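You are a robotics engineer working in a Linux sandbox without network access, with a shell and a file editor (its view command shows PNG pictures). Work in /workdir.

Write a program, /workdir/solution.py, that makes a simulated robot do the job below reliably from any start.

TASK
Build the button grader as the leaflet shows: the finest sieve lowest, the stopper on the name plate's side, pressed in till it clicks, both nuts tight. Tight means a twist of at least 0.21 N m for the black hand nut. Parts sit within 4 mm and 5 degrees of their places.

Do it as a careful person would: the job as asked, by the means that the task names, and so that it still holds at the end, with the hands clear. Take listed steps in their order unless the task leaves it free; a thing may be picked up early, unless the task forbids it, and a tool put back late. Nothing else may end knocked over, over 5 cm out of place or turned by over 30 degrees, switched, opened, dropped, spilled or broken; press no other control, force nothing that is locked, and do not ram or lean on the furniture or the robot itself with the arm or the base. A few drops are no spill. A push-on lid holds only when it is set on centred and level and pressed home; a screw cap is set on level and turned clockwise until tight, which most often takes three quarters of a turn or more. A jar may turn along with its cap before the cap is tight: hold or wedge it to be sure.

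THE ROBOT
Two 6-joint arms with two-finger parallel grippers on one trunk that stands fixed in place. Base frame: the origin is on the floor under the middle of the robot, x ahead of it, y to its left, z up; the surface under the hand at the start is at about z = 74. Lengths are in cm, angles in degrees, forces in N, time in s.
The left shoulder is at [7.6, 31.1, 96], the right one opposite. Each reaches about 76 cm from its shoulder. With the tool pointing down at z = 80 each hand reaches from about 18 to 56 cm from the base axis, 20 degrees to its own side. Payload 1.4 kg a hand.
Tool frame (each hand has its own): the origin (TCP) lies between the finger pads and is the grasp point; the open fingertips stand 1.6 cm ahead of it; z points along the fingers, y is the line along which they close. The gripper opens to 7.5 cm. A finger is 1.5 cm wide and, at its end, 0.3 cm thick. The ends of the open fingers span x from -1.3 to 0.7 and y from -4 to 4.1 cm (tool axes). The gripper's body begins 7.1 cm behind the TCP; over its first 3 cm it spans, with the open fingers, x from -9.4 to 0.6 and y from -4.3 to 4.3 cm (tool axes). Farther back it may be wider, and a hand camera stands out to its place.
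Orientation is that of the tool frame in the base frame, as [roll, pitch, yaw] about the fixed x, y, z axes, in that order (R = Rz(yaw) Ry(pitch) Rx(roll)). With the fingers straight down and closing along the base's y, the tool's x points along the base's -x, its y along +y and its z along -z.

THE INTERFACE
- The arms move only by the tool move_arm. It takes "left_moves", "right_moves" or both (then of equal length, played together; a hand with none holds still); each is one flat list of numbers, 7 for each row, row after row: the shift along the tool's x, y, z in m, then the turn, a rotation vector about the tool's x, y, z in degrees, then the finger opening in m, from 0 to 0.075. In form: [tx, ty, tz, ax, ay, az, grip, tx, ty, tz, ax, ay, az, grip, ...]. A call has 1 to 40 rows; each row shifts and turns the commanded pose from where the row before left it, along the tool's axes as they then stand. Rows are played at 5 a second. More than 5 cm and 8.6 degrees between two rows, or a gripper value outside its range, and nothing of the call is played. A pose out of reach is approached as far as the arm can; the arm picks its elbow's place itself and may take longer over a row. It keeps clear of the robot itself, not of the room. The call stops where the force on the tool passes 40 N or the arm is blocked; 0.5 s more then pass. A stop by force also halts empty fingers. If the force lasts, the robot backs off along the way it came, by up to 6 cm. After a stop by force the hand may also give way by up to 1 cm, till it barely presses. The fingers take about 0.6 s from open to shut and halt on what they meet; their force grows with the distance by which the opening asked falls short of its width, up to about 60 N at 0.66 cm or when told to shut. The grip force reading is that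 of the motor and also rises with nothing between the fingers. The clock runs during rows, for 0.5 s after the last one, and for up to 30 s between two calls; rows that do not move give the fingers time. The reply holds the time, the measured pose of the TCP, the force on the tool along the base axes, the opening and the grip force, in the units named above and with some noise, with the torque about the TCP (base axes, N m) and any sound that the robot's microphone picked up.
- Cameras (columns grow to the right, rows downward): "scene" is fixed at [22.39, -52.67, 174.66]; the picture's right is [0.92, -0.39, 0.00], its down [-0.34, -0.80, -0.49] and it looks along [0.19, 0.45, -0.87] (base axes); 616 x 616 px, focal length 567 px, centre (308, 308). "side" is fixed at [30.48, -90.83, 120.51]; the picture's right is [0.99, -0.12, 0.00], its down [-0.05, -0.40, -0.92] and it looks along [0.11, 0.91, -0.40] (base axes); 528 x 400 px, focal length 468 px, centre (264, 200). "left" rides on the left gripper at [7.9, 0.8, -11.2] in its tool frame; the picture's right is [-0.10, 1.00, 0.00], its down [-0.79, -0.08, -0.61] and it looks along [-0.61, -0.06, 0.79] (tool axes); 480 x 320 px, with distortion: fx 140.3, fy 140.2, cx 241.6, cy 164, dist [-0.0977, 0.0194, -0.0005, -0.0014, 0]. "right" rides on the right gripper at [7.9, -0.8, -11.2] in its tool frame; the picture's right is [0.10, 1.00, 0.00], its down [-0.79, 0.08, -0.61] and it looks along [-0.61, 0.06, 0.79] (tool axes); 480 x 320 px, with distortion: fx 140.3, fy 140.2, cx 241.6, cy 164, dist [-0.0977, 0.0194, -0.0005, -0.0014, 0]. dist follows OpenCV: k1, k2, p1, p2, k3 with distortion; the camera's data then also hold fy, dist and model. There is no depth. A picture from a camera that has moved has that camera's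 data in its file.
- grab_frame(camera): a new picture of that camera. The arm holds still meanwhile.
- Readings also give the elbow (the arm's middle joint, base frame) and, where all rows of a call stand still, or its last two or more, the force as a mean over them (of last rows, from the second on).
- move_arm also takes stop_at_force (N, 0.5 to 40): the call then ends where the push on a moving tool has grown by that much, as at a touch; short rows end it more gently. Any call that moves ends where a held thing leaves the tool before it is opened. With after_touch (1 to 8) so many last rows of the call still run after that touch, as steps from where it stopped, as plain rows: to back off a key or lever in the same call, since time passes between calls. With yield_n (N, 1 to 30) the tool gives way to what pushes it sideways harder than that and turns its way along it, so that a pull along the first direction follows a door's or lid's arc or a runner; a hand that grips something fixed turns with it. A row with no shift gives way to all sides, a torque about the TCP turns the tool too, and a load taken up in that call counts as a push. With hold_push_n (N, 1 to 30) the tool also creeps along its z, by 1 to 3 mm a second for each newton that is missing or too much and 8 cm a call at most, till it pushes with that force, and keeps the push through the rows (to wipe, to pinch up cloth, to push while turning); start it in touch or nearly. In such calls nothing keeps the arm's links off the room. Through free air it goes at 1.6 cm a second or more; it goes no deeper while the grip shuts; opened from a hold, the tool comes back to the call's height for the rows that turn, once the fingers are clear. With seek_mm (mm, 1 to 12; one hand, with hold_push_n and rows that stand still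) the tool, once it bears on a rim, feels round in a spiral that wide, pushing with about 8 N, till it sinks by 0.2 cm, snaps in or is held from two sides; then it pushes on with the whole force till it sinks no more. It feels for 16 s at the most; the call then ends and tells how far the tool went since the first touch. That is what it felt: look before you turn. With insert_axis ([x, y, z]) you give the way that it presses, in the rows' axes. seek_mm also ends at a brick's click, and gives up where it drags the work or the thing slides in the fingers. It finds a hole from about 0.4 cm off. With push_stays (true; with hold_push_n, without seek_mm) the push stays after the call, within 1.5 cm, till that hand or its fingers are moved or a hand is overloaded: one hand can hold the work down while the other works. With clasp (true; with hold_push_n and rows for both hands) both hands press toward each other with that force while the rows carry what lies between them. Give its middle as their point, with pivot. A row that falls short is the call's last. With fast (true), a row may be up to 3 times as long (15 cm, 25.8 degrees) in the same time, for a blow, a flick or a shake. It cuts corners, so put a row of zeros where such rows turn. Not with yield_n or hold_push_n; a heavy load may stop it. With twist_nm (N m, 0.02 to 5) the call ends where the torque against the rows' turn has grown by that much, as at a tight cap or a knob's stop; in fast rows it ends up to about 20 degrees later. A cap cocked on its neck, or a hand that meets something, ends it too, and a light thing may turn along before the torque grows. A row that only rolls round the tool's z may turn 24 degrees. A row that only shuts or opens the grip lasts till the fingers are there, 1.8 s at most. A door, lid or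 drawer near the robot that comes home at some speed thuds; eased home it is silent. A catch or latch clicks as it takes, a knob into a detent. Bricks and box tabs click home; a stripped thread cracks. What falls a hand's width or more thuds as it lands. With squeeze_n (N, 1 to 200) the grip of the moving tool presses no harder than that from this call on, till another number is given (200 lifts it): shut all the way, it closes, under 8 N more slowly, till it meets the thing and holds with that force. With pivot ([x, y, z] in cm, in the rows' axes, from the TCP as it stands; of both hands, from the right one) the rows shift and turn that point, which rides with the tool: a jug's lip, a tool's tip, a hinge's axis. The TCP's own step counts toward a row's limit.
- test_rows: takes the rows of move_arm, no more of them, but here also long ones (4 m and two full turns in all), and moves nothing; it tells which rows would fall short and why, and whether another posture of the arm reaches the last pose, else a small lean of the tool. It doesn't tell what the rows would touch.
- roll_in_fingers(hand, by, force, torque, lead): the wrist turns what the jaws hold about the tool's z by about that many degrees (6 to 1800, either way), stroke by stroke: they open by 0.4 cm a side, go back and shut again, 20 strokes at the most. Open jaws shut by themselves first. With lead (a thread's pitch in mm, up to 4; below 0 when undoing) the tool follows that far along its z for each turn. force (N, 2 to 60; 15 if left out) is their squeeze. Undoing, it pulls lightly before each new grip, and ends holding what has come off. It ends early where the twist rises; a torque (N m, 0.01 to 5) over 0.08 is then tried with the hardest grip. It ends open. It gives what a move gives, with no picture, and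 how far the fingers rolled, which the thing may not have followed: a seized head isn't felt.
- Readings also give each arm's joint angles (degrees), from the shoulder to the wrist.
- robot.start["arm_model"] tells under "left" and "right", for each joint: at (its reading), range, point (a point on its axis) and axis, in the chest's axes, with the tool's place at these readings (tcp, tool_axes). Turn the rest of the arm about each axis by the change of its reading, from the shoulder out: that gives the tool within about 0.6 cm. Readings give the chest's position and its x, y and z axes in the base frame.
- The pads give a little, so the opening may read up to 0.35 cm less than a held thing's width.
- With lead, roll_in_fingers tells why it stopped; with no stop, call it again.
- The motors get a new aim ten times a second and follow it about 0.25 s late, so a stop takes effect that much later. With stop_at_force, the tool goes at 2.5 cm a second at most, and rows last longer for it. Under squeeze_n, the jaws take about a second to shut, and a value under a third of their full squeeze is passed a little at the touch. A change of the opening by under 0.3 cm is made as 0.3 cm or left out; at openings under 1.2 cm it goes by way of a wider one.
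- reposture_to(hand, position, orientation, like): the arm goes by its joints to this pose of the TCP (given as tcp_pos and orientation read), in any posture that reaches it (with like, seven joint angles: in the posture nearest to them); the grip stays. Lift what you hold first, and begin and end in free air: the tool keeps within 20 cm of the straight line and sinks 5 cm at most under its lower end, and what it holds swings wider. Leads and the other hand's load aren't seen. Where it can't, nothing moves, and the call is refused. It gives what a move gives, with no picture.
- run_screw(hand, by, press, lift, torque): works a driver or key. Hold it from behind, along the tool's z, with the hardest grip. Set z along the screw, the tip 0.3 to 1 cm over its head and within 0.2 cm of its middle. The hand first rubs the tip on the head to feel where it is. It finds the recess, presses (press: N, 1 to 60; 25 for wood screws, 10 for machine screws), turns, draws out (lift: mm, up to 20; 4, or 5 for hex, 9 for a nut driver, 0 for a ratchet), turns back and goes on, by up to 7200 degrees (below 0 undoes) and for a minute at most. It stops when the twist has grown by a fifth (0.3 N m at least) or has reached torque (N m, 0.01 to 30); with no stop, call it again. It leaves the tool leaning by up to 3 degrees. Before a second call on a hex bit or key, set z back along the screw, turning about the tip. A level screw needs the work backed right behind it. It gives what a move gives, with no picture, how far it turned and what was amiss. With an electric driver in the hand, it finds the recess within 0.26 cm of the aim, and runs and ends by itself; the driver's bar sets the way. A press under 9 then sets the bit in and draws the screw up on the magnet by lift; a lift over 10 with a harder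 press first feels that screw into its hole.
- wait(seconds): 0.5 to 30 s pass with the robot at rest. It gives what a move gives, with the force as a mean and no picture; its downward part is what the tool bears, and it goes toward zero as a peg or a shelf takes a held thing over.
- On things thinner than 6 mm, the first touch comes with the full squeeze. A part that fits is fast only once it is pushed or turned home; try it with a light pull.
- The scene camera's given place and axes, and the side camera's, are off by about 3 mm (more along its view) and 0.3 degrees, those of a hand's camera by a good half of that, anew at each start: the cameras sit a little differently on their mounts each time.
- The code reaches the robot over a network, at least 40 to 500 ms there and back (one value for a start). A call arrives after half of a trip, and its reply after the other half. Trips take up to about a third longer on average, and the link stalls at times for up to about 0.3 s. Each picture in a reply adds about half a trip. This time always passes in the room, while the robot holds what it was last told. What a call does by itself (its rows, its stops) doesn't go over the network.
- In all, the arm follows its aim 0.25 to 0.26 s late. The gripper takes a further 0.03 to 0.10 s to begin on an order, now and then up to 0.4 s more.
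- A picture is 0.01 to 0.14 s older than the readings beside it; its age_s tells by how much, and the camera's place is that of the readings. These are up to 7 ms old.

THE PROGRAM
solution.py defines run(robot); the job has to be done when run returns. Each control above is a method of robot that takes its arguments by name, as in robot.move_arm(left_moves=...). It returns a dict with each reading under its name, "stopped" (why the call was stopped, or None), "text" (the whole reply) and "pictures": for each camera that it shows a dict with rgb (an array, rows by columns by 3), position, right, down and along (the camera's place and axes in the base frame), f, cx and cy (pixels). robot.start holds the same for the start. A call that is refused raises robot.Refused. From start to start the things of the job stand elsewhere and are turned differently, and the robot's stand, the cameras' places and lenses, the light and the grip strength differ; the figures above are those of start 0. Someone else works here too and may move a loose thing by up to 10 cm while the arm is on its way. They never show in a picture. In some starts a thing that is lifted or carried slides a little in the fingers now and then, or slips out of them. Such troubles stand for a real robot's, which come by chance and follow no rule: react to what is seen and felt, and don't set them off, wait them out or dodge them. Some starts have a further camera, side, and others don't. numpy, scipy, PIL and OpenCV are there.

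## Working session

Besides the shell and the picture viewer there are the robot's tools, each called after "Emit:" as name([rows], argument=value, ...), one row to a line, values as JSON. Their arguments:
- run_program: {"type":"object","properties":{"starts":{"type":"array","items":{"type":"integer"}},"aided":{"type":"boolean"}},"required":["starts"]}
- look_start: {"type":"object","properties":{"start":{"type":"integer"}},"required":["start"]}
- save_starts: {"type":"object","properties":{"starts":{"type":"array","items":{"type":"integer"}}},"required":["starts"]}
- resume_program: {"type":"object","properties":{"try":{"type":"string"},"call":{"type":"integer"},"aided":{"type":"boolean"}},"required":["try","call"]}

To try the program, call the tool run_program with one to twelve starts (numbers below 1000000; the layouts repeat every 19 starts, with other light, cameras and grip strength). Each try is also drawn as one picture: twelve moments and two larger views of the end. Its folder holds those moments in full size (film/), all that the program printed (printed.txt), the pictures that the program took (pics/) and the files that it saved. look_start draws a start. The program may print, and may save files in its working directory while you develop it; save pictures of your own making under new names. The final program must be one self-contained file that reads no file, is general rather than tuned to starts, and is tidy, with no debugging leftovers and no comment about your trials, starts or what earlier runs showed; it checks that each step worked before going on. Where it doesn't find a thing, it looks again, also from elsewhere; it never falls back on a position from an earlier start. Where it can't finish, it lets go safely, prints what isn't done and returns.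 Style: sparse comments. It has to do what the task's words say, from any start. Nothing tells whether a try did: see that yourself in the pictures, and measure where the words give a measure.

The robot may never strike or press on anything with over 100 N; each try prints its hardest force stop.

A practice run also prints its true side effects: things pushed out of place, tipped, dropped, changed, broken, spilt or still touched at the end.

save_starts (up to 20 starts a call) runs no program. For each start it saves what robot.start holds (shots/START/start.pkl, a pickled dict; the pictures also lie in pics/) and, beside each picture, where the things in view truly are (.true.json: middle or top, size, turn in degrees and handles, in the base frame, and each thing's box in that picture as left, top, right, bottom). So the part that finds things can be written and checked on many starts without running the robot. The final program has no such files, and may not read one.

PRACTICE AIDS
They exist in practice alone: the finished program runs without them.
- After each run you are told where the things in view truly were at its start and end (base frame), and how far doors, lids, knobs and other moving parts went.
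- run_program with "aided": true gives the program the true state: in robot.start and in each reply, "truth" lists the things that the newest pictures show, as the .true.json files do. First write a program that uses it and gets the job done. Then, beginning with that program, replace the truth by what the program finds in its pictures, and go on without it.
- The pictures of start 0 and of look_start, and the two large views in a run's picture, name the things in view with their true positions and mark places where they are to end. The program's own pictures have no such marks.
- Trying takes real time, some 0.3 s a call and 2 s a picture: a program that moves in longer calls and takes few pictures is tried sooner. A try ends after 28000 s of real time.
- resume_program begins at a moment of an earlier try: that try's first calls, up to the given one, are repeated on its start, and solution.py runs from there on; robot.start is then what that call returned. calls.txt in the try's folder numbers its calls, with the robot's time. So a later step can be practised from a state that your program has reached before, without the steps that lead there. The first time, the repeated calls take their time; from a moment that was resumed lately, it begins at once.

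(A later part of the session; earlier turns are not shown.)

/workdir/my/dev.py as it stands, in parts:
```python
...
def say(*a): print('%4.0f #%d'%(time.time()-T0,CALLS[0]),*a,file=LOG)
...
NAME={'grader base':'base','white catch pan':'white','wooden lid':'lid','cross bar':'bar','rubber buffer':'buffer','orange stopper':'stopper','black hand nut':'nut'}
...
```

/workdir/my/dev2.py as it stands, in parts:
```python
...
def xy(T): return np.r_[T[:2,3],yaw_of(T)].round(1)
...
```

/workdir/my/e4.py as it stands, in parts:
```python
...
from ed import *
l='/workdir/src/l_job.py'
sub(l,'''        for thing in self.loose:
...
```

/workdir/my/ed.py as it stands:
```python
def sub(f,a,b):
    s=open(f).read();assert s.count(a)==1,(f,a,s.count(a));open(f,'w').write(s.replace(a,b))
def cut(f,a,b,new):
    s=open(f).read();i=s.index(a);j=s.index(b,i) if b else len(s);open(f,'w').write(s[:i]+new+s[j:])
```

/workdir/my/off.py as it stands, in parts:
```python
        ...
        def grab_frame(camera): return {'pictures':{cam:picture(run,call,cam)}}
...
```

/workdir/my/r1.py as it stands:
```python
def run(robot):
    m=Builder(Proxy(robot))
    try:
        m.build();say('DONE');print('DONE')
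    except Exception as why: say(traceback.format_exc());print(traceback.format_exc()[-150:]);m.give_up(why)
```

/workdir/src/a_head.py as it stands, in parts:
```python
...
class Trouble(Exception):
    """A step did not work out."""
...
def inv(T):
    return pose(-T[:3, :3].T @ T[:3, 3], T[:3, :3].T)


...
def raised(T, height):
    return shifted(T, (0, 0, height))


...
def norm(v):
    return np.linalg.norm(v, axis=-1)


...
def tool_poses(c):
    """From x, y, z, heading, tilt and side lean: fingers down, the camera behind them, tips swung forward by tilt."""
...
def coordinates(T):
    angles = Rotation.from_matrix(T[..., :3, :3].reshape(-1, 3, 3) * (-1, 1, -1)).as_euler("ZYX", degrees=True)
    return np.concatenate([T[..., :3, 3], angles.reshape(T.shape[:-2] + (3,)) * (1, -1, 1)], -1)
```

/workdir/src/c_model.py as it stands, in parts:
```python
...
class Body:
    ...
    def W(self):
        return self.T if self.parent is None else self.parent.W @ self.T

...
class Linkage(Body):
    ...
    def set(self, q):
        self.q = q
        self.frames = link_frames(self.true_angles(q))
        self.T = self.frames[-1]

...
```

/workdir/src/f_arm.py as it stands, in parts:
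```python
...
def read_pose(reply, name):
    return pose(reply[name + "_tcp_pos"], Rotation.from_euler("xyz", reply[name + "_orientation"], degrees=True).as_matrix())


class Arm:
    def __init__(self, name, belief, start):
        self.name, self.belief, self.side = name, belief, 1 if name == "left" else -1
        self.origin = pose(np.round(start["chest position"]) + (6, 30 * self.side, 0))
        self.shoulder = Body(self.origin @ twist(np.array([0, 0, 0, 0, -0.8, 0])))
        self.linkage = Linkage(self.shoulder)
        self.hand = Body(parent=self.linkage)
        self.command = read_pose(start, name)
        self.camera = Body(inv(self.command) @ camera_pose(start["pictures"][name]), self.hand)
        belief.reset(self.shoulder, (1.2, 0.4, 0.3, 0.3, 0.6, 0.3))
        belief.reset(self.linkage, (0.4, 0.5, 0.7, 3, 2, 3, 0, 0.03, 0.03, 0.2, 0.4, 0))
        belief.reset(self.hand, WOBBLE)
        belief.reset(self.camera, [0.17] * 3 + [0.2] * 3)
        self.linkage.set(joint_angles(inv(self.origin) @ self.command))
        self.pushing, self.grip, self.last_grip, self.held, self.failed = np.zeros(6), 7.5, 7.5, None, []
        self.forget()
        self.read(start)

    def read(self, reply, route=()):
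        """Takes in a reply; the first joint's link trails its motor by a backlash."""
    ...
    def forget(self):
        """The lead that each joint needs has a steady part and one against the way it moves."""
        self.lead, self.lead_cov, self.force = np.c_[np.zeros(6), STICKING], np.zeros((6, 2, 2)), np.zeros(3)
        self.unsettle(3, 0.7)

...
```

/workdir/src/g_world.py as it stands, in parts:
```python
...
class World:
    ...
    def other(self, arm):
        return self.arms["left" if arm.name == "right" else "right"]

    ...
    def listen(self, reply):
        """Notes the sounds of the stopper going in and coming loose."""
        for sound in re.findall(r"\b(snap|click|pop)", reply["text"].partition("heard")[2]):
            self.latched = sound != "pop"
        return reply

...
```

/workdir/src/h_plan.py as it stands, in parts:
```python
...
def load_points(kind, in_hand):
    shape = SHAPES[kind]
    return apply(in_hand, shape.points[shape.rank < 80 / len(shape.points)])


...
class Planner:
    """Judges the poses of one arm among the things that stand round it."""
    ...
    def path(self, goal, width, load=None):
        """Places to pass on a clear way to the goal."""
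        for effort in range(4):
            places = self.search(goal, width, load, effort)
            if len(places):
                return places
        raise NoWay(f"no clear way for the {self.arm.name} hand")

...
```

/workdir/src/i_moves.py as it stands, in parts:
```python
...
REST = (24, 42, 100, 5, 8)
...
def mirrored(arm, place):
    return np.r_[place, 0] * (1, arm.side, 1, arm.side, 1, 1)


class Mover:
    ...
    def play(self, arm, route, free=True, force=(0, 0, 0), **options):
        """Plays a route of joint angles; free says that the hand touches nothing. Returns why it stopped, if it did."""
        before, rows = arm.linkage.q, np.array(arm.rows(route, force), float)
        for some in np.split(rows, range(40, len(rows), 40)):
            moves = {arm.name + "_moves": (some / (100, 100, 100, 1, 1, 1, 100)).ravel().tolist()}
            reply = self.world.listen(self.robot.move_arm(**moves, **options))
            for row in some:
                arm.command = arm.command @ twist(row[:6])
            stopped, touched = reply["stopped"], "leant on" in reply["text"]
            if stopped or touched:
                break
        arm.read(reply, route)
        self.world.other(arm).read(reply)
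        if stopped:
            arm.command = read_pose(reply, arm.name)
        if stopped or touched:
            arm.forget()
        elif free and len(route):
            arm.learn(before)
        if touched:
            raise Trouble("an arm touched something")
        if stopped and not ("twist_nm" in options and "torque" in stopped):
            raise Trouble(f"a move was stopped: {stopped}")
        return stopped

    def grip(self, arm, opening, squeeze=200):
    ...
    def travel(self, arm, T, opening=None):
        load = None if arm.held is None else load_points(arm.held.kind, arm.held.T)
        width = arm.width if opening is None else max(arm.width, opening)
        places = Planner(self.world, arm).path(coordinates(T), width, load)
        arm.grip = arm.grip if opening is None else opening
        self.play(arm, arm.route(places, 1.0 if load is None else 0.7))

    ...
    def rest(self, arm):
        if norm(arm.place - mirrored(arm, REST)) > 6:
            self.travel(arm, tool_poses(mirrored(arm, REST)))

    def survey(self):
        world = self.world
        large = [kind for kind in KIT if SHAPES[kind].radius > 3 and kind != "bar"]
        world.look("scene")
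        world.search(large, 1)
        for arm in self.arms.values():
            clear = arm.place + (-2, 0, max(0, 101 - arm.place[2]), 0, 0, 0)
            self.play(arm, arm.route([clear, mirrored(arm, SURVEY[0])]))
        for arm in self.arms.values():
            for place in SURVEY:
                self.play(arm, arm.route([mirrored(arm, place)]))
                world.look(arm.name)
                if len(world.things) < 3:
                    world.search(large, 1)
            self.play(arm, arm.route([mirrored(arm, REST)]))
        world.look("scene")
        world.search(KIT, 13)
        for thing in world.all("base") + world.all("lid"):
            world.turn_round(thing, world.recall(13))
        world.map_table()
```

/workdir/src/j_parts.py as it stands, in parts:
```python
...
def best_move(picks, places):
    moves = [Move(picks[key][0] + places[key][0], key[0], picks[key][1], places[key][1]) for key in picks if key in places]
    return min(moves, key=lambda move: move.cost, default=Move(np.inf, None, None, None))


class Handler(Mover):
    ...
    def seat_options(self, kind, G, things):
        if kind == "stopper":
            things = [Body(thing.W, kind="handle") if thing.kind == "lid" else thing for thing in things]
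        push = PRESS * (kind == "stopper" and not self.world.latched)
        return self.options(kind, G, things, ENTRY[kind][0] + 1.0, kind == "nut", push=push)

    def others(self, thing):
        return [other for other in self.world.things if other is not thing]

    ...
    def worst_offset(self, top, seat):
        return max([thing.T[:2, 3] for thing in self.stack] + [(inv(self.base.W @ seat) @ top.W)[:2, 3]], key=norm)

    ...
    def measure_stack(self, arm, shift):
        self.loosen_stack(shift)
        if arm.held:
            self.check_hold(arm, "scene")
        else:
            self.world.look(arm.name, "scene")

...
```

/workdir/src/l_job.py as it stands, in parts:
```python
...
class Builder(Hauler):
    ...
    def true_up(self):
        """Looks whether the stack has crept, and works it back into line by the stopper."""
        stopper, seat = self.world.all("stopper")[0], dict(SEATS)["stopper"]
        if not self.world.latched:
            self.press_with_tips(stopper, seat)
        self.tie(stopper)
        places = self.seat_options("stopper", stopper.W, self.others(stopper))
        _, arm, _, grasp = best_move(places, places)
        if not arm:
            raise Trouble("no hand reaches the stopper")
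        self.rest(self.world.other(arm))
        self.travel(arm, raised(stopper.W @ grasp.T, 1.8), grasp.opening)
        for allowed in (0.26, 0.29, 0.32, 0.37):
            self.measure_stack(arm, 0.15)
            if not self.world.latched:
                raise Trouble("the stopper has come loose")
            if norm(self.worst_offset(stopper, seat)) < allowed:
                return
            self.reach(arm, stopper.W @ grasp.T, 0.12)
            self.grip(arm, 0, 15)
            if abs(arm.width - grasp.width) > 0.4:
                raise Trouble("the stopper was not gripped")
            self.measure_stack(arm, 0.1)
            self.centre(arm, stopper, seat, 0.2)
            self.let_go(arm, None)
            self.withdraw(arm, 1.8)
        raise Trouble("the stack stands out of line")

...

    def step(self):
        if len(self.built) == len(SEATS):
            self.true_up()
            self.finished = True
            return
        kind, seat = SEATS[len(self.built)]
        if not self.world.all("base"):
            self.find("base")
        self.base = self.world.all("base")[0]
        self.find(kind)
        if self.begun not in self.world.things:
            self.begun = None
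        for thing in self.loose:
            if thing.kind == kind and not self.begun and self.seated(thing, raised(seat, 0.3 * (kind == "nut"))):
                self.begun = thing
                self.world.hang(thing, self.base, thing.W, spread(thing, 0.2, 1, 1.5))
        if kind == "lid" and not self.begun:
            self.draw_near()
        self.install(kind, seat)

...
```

```bash
cd /workdir && cat > my/t11.py <<'E'
import re,glob,sys,numpy as np
np.set_printoptions(precision=2,suppress=True,linewidth=200)
num=lambda s:np.array([float(x) for x in s.split()])
allD=[]
for f in sorted(sum([glob.glob('/workdir/runs/%s_*/log.txt'%r) for r in sys.argv[1:]],[])):
    L=[l for l in open(f) if 'stack true' in l]
    if not L: continue
    a,b=L[-1].split('stack true')[1].split('est')
    t=[num(x) for x in re.findall(r'\[(.*?)\]',a)];e=[num(x) for x in re.findall(r'\[(.*?)\]',b)]
    if len(t)<8 or len(e)<7: continue
    yaw=np.radians(t[0][2]);R=np.array([[np.cos(yaw),-np.sin(yaw)],[np.sin(yaw),np.cos(yaw)]])
    k=[0,1,2,3,4,6];T=np.array(t[1:])[k];E=np.array(e)[k];D=(E-T)@R.T;allD.append(D)
    print(f.split('/')[-2],'max true %.2f est %.2f'%(np.linalg.norm(T,axis=1).max(),np.linalg.norm(E,axis=1).max()),'dx',D[:,0],'dy',D[:,1])
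allD=np.array(allD);print(allD.mean(0).T,allD.std(0).T)
E
python3 my/t11.py 041 034
```

```text
034_start0 max true 0.41 est 0.41 dx [-0.1  0.1  0.   0.   0.   0. ] dy [-0.  0.  0.  0.  0.  0.]
034_start1 max true 0.10 est 0.10 dx [ 0.04  0.09  0.13  0.09  0.   -0.04] dy [-0.09  0.04 -0.05  0.04  0.    0.09]
034_start10 max true 0.22 est 0.20 dx [ 0.14  0.   -0.08  0.   -0.08  0.08] dy [-0.03  0.   -0.05  0.   -0.05  0.05]
034_start11 max true 0.22 est 0.20 dx [0.   0.   0.   0.   0.09 0.09] dy [ 0.    0.    0.    0.   -0.04 -0.04]
034_start14 max true 0.14 est 0.14 dx [0.   0.1  0.   0.12 0.   0.02] dy [ 0.   -0.02  0.    0.07  0.    0.1 ]
034_start15 max true 0.14 est 0.22 dx [0.11 0.1  0.1  0.09 0.1  0.1 ] dy [-0.09  0.01  0.01  0.11  0.01  0.01]
034_start16 max true 0.10 est 0.22 dx [-0.22  0.03  0.19  0.1   0.19  0.1 ] dy [-0.03  0.1  -0.06 -0.03 -0.06 -0.03]
034_start4 max true 0.20 est 0.14 dx [ 0.08  0.08  0.    0.1  -0.02 -0.02] dy [0.12 0.12 0.   0.02 0.1  0.1 ]
034_start7 max true 0.22 est 0.14 dx [ 0.05  0.   -0.1   0.    0.1   0.07] dy [-0.22  0.    0.02  0.   -0.02 -0.12]
041_start19 max true 0.22 est 0.22 dx [0.2 0.1 0.1 0.1 0.2 0.2] dy [-0.1  0.   0.   0.   0.   0.1]
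041_start21 max true 0.22 est 0.22 dx [ 0.05  0.14  0.06  0.14  0.13 -0.01] dy [-0.22 -0.01 -0.08 -0.01 -0.15 -0.14]
041_start22 max true 0.32 est 0.20 dx [0.19 0.04 0.13 0.13 0.13 0.13] dy [-0.07  0.09  0.06  0.06  0.06  0.06]
041_start24 max true 0.22 est 0.14 dx [0.04 0.05 0.09 0.14 0.   0.09] dy [-0.14  0.09 -0.05  0.04  0.   -0.05]
041_start25 max true 0.28 est 0.14 dx [0.1  0.   0.1  0.1  0.2  0.17] dy [-0.02  0.   -0.02 -0.02 -0.04 -0.14]
041_start27 max true 0.14 est 0.14 dx [0.07 0.1  0.1  0.1  0.   0.1 ] dy [-0.12 -0.02 -0.02 -0.02  0.   -0.02]
041_start28 max true 0.30 est 0.22 dx [0.04 0.18 0.09 0.   0.05 0.09] dy [-0.13 -0.09 -0.05  0.    0.09 -0.05]
041_start29 max true 0.22 est 0.22 dx [ 0.1  -0.1  -0.1   0.03  0.12  0.  ] dy [-0.03  0.03  0.03  0.1   0.07  0.  ]
041_start31 max true 0.32 est 0.22 dx [ 0.06  0.   -0.06 -0.19 -0.09  0.  ] dy [ 0.13  0.   -0.13 -0.07 -0.03  0.  ]
041_start32 max true 0.14 est 0.14 dx [ 0.    0.   -0.04  0.04  0.   -0.04] dy [ 0.    0.   -0.09  0.09  0.   -0.09]
041_start36 max true 0.30 est 0.22 dx [0.02 0.02 0.   0.12 0.1  0.12] dy [ 0.1   0.1   0.    0.07 -0.02  0.07]
041_start37 max true 0.28 est 0.28 dx [0.11 0.2  0.1  0.2  0.1  0.2 ] dy [-0.09  0.02  0.01  0.02  0.01  0.02]
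[[ 0.05  0.06  0.04  0.07  0.06  0.07]
 [-0.05  0.02 -0.02  0.02 -0.   -0.  ]] [[0.09 0.07 0.08 0.08 0.08 0.07]
 [0.09 0.05 0.04 0.05 0.05 0.08]]
```

```bash
cd /workdir && grep -E "slipped|thud|left the tool|leaves" runs/0[2-4]*/log.txt | cut -c1-200 | head -50; ls -d runs/0[34]* | tr '\n' ' '
```

```text
runs/030_start4/log.txt: 283 #71 STOPPED stopped in row 5 (right hand): the held thing left the tool; the commanded pose is now the measured one
runs/030_start4/log.txt: 283 #71 TEXT stopped in row 5 (right hand): the held thing left the tool; the commanded pose is now the measured one
runs/030_start4/log.txt: 283 #71 TROUBLE a move was stopped: stopped in row 5 (right hand): the held thing left the tool; the commanded pose is now the measured one
runs/030_start4/log.txt: 447 #167 STOPPED stopped in row 4 (right hand): the held thing left the tool; the commanded pose is now the measured one
runs/030_start4/log.txt: 447 #167 TEXT stopped in row 4 (right hand): the held thing left the tool; the commanded pose is now the measured one
runs/030_start4/log.txt: 447 #167 TROUBLE a move was stopped: stopped in row 4 (right hand): the held thing left the tool; the commanded pose is now the measured one
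runs/032_start1/log.txt: 812 #277 STOPPED stopped in row 27 (left hand): the held thing left the tool; the commanded pose is now the measured one
runs/032_start1/log.txt: 812 #277 TEXT heard: thud
runs/032_start1/log.txt: 812 #277 TEXT stopped in row 27 (left hand): the held thing left the tool; the commanded pose is now the measured one
runs/032_start1/log.txt: 812 #277 TROUBLE a move was stopped: stopped in row 27 (left hand): the held thing left the tool; the commanded pose is now the measured one
runs/032_start12/log.txt: 916 #321 STOPPED stopped in row 6 (left hand): the held thing left the tool; the commanded pose is now the measured one
runs/032_start12/log.txt: 916 #321 TEXT stopped in row 6 (left hand): the held thing left the tool; the commanded pose is now the measured one
runs/032_start12/log.txt: 916 #321 TROUBLE a move was stopped: stopped in row 6 (left hand): the held thing left the tool; the commanded pose is now the measured one
runs/032_start6/log.txt:1177 #352 STOPPED stopped in row 6 (left hand): the held thing left the tool; the commanded pose is now the measured one
runs/032_start6/log.txt:1177 #352 TEXT stopped in row 6 (left hand): the held thing left the tool; the commanded pose is now the measured one
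runs/032_start6/log.txt:1177 #352 TROUBLE a move was stopped: stopped in row 6 (left hand): the held thing left the tool; the commanded pose is now the measured one
runs/032_start7/log.txt: 291 #108 STOPPED stopped in row 13 (left hand): the held thing left the tool; the commanded pose is now the measured one
runs/032_start7/log.txt: 291 #108 TEXT stopped in row 13 (left hand): the held thing left the tool; the commanded pose is now the measured one
runs/032_start7/log.txt: 291 #108 TROUBLE a move was stopped: stopped in row 13 (left hand): the held thing left the tool; the commanded pose is now the measured one
runs/033_start11/log.txt:  70 #44 TEXT heard: thud
runs/030_start0 runs/030_start1 runs/030_start10 runs/030_start11 runs/030_start12 runs/030_start2 runs/030_start3 runs/030_start4 runs/030_start5 runs/030_start6 runs/030_start8 runs/030_start9 runs/031_start2 runs/032_start1 runs/032_start12 runs/032_start13 runs/032_start14 runs/032_start15 runs/032_start2 runs/032_start3 runs/032_start5 runs/032_start6 runs/032_start7 runs/032_start8 runs/032_start9 runs/033_start11 runs/033_start16 runs/033_start17 runs/033_start18 runs/034_start0 runs/034_start1 runs/034_start10 runs/034_start11 runs/034_start14 runs/034_start15 runs/034_start16 runs/034_start17 runs/034_start18 runs/034_start4 runs/034_start6 runs/034_start7 runs/035_start0 runs/036_start10 runs/037_start10 runs/038_start10 runs/039_start10 runs/040_start10 runs/041_start19 runs/041_start21 runs/041_start22 runs/041_start24 runs/041_start25 runs/041_start27 runs/041_start28 runs/041_start29 runs/041_start31 runs/041_start32 runs/041_start36 runs/041_start37 runs/042_start24 runs/043_start24 
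```

```bash
cd /workdir && cat my/r4.py; grep -n "self.grip(arm, 0" runs/032_start1/solution.py runs/034_start1/solution.py; for s in 1 12 6 7; do grep -B6 "held thing left" runs/032_start$s/log.txt | head -7 | cut -c1-170; done; cat my/ed.py
```

```text
# practice only: lets parts fall on other things, to try the recovery
_nest=Builder.nest;DROPPED=set()
def nest(s,arm,seat):
    th=arm.held
    if th.kind in DROPPED: return _nest(s,arm,seat)
    DROPPED.add(th.kind);rng=np.random.default_rng(int(abs(th.W[0,3])*100));best=None
    for _ in range(60):
        o=rng.choice([t for t in s.world.things if t is not th and t.shape.radius>3 and t not in s.built])
        W=flat(*(o.W[:2,3]+unit(rng.normal(size=2))*rng.uniform(5,10)),TABLE+rng.uniform(7,14),yaw_of(th.W)+rng.normal(0,20))
        T=(W@inv(th.T))[None];c=Planner(s.world,arm).pose_costs(3,T)[0]
        if c<5 and Planner(s.world,arm).distances(apply(W,th.shape.points)).min()>1 and lookup(s.world.table,W[:3,3])>9: best=W;break
    if best is None: return _nest(s,arm,seat)
    s.travel(arm,best@inv(th.T));say('DROP on',o.kind,xy(best));s.grip(arm,4);s.grip(arm,0);all_true(s);raise Trouble('dropped')
Builder.nest=nest
def run(robot):
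    m=Builder(Proxy(robot));step=Builder.step
    def st(s):
        if len(s.built)>=4: s.finished=True
        else: step(s)
    Builder.step=st
    try:
        m.build();say('DONE');print('DONE')
    except Exception as why: say(traceback.format_exc());print(traceback.format_exc()[-150:]);m.give_up(why)
runs/032_start1/solution.py:1340:        self.grip(arm, 0, 6 if thing.kind == "buffer" else 200)
runs/032_start1/solution.py:1636:        self.grip(arm, 0, 35)
runs/034_start1/solution.py:1468:        self.grip(arm, 0, 6 if thing.kind == "buffer" else 200)
runs/034_start1/solution.py:1788:        self.grip(arm, 0, 35)
runs/034_start1/solution.py:1998:                self.grip(arm, 0)
 797 #269   sight lid [257. 183.] rel [  -6.66  -35.28   -0.21    0.17    0.29 -158.46] TRUE [ -6.86 -35.41  -0.25] -159.0 0  
 798 #271     reach 2 err [0.06 0.01 0.05] lead [-0.05  0.44 -0.94  0.44  0.19 -0.26] [0.31 0.91 0.6  0.42 0.27 0.37]
 800 #273   width 5.94
 801 #274   sight lid [235. 156.] rel [  -6.81  -35.34   -0.2     0.19    0.17 -158.36] TRUE [ -6.96 -35.41  -0.15] -159.0 0  
 804 #276   sight lid [234. 159.] rel [  -6.78  -35.39    3.69    0.08   -0.29 -158.46] TRUE [ -6.96 -35.41   3.65] -159.0 0 hand [ 0.01  0.07 -0.11  0.41  0.13 -0.06]
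 804 #276 nest
 812 #277 STOPPED stopped in row 27 (left hand): the held thing left the tool; the commanded pose is now the measured one
 904 #314   sight lid [227. 170.] rel [-44.71   9.6    0.01  -0.21   0.07  21.72] TRUE [-44.34  10.19  -0.25] 21.0 0  
 906 #315     reach 1 err [ 0.08  0.02 -0.23] lead [-0.2  -0.45  0.41 -0.31  0.19 -0.23] [0.24 0.92 0.35 0.34 0.43 0.4 ]
 909 #316   sight lid [210. 158.] rel [-44.7    9.62   0.02  -0.21   0.07  21.72] TRUE [-44.34  10.19  -0.25] 21.0 0  
 910 #317     reach 1 err [-0.05 -0.04  0.11] lead [-0.2  -0.2   0.08 -0.05  0.19 -0.09] [0.24 0.95 0.25 0.24 0.43 0.46]
 911 #319   width 2.15
 915 #320   sight lid [174. 121.] rel [-44.6    9.63   0.04  -0.2    0.04  21.79] TRUE [-44.34  10.19  -0.15] 21.0 0  
 916 #321 STOPPED stopped in row 6 (left hand): the held thing left the tool; the commanded pose is now the measured one
1166 #345   sight lid [246. 192.] rel [-23.12  -2.74   0.08   0.08   0.13  54.94] TRUE [-23.08  -2.92  -0.25] 55.0 0  
1169 #346     reach 1 err [-0.02 -0.1   0.09] lead [-0.02  0.46 -0.96  0.27  0.21  0.13] [0.25 0.84 0.55 0.52 0.33 0.4 ]
1170 #347   sight lid [222. 166.] rel [-23.11  -2.75   0.08   0.01   0.1   54.9 ] TRUE [-23.08  -2.92  -0.25] 55.0 0  
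1171 #348     reach 1 err [-0.04  0.07 -0.06] lead [-0.02  0.49 -1.1   0.45  0.18 -0.04] [0.25 0.84 0.5  0.46 0.33 0.3 ]
1172 #350   width 5.93
1175 #351   sight lid [186. 123.] rel [-23.01  -2.67   0.08  -0.26  -0.06  54.97] TRUE [-22.96  -2.77  -0.15] 55.0 0  
1177 #352 STOPPED stopped in row 6 (left hand): the held thing left the tool; the commanded pose is now the measured one
 277 #99   sight yellow [360. 321.] rel [-20.93 -12.59  -0.05  -0.11  -0.13  96.89] TRUE [-20.89 -12.47   0.  ] 7.0 0  
 278 #102     reach 3 err [ 0.05  0.03 -0.  ] lead [-0.18  0.05 -0.02 -0.46  0.31 -0.04] [0.32 0.77 0.28 0.19 0.23 0.45]
 279 #104   width 0.72
 282 #105   sight yellow [329. 311.] rel [-21.03 -12.61  -0.05  -0.06  -0.14  96.93] TRUE [-20.99 -12.48   0.  ] 7.0 0  
 285 #107   sight yellow [329. 312.] rel [-21.06 -12.45   3.89   0.31  -0.45  96.94] TRUE [-21.   -12.38   3.9 ] 7.0 0 hand [-0.06  0.1  -0.    0.02  0.54  0.  ]
 285 #107 nest
 291 #108 STOPPED stopped in row 13 (left hand): the held thing left the tool; the commanded pose is now the measured one
def sub(f,a,b):
    s=open(f).read();assert s.count(a)==1,(f,a,s.count(a));open(f,'w').write(s.replace(a,b))
def cut(f,a,b,new):
    s=open(f).read();i=s.index(a);j=s.index(b,i) if b else len(s);open(f,'w').write(s[:i]+new+s[j:])
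```

```bash
cd /workdir && cp -r src my/src_041 && cat > /tmp/e.py <<'E'
exec(open('/workdir/my/ed.py').read())
f='/workdir/src/f_arm.py'
sub(f,"""7.5, 7.5, None, []
        self.forget()""","""7.5, 7.5, None, []
        self.adrift = False
        self.forget()""")
f='/workdir/src/i_moves.py'
sub(f,"""            arm.command = read_pose(reply, arm.name)
""","""            arm.command, arm.adrift = read_pose(reply, arm.name), True
""")
sub(f,"""            self.travel(arm, tool_poses(mirrored(arm, REST)))
""","""            self.travel(arm, tool_poses(mirrored(arm, REST)))
        if arm.adrift:
            self.anchor(arm)

    def anchor(self, arm):
        \"\"\"A stop leaves the commanded pose only roughly known; this sets it to where the arm stands.\"\"\"
        now, name = self.robot.wait(seconds=0.5), arm.name
        with contextlib.suppress(self.robot.Refused):
            arm.read(self.robot.reposture_to(hand=name, position=list(now[name + "_tcp_pos"]), like=list(now[name + "_joint angles"]),
                                             orientation=list(now[name + "_orientation"])))
            arm.command, arm.adrift = read_pose(now, name), False
            arm.forget()
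""")
f='/workdir/src/l_job.py'
cut(f,"""        places = self.seat_options("stopper", stopper.W, self.others(stopper))""","""            self.measure_stack(arm, 0.15)""","""        for lift in (0, 3, 6):
            places = self.seat_options("stopper", raised(stopper.W, lift), self.others(stopper))
            _, arm, _, grasp = best_move(places, places)
            if arm:
                break
        else:
            raise Trouble("no hand comes near the stopper")
        self.rest(self.world.other(arm))
        self.travel(arm, raised(stopper.W @ grasp.T, 1.8 + lift), grasp.opening)
        for allowed in (0.24, 0.28, 0.32, 0.37):
""")
sub(f,"""            if norm(self.worst_offset(stopper, seat)) < allowed:
                return
""","""            if norm(self.worst_offset(stopper, seat)) < allowed:
                return
            if lift:
                continue
""")
sub(f,"""    def step(self):
""","""    def step(self):
        for arm in self.arms.values():
            if arm.adrift:
                self.rest(arm)
""")
E
python3 /tmp/e.py; grep -n "adrift" src/*.py | head -20; for s in 1 12 6 7; do python3 my/lg.py 032_start$s 'reach|STATE' | grep -A9 "TROUBLE a move was stopped: stopped in row .*held thing" | grep -E "free_fit|sight|pick|TROUB" | head -4 | cut -c1-170; done
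```

```text
src/f_arm.py:49:        self.adrift = False
src/i_moves.py:36:            arm.command, arm.adrift = read_pose(reply, arm.name), True
src/i_moves.py:83:        if arm.adrift:
src/i_moves.py:92:            arm.command, arm.adrift = read_pose(now, name), False
src/l_job.py:237:            if arm.adrift:
#277 TROUBLE a move was stopped: stopped in row 27 (left hand): the held thing left the tool; the commanded pose is now the measured one
#321 TROUBLE a move was stopped: stopped in row 6 (left hand): the held thing left the tool; the commanded pose is now the measured one
#326 pick lid [56.9 27.8 -77.9] left 5.4 (35, 0, -1.5)
#328 sight lid [227 169] rel [-44.91 9.63 .02 -.14 .15 21.76] TRUE [-44.7 9.93 -.25] 21.0 0
#330 sight lid [212 160] rel [-44.91 9.62 .03 -.14 .16 21.82] TRUE [-44.7 9.93 -.25] 21.0 0
#352 TROUBLE a move was stopped: stopped in row 6 (left hand): the held thing left the tool; the commanded pose is now the measured one
#357 pick lid [44.7 -6.9 -176.2] right .2 (10, 180, 0)
#360 sight lid [233 150] rel [-22.93 -2.42 .01 -.03 .15 144.67] TRUE [-22.91 -2.55 -.25] 55.0 0
#364 sight lid [227 143] rel [-22.93 -2.43 .01 -.03 .14 144.73] TRUE [-22.91 -2.55 -.25] 55.0 0
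#108 TROUBLE a move was stopped: stopped in row 13 (left hand): the held thing left the tool; the commanded pose is now the measured one
#116 pick yellow [43.4 25 57.8] left 2.1 (20, -1, 0)
#118 sight yellow [364 346] rel [-17.74 -12.11 -.04 -.04 -.2 62.89] TRUE [-17.72 -11.99 0] -27.0 0
#120 sight yellow [362 340] rel [-17.75 -12.11 -.04 -.06 -.17 62.91] TRUE [-17.72 -11.99 0] -27.0 0
```

```bash
cd /workdir && cat > /tmp/e.py <<'E'
exec(open('/workdir/my/ed.py').read())
f='/workdir/src/i_moves.py'
cut(f,"        now, name = self.robot.wait","    def survey","""        name, now = arm.name, self.world.listen(self.robot.wait(seconds=0.5))
        place, angles, joints = (list(now[f"{name}_{key}"]) for key in ("tcp_pos", "orientation", "joint angles"))
        with contextlib.suppress(self.robot.Refused):
            arm.read(self.world.listen(self.robot.reposture_to(hand=name, position=place, orientation=angles, like=joints)))
            arm.command, arm.adrift = read_pose(now, name), False
            arm.forget()

""")
E
python3 /tmp/e.py; cat > my/r6.py <<'E'
# practice only: lets parts fall on their way, to try the recovery
_carry=Builder.carry;DROPPED=set()
def carry(s,arm,G,height):
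    th=arm.held;k=len(s.built);rng=np.random.default_rng(int(abs(s.robot.start['right_tcp_pos'][0])*1000)+k)
    if k in DROPPED or rng.random()>dict(lid=0.8,bar=0.5,stopper=0.4,buffer=0.25,nut=0.25).get(th.kind,0.3): return _carry(s,arm,G,height)
    DROPPED.add(k)
    places=Planner(s.world,arm).path(coordinates(raised(G,height)@inv(th.T)),arm.width,load_points(th.kind,th.T))
    route=arm.route(places,0.7);n=rng.integers(1,len(route)+1)
    s.play(arm,route[:n]);say('DROP',th.kind,'row',n,'of',len(route),xy(th.W),'z %.1f'%th.W[2,3]);s.grip(arm,min(arm.width+1.2,7.5));s.grip(arm,0)
    s.robot.grab_frame(camera='scene')
    say('  LIES',*['%s %s/%s;'%(np.round(t['centre'],1).tolist(),t['yaw'],t.get('tilt')) for t in (s.robot.truth or []) if NAME.get(t['name'],t['name'].split()[0])==th.kind and 'box' not in t['name']])
    raise Trouble('dropped')
Builder.carry=carry
E
./mk.sh my/r6.py my/r1.py; python3 -c "import solution"
```

```text
(no output)
```

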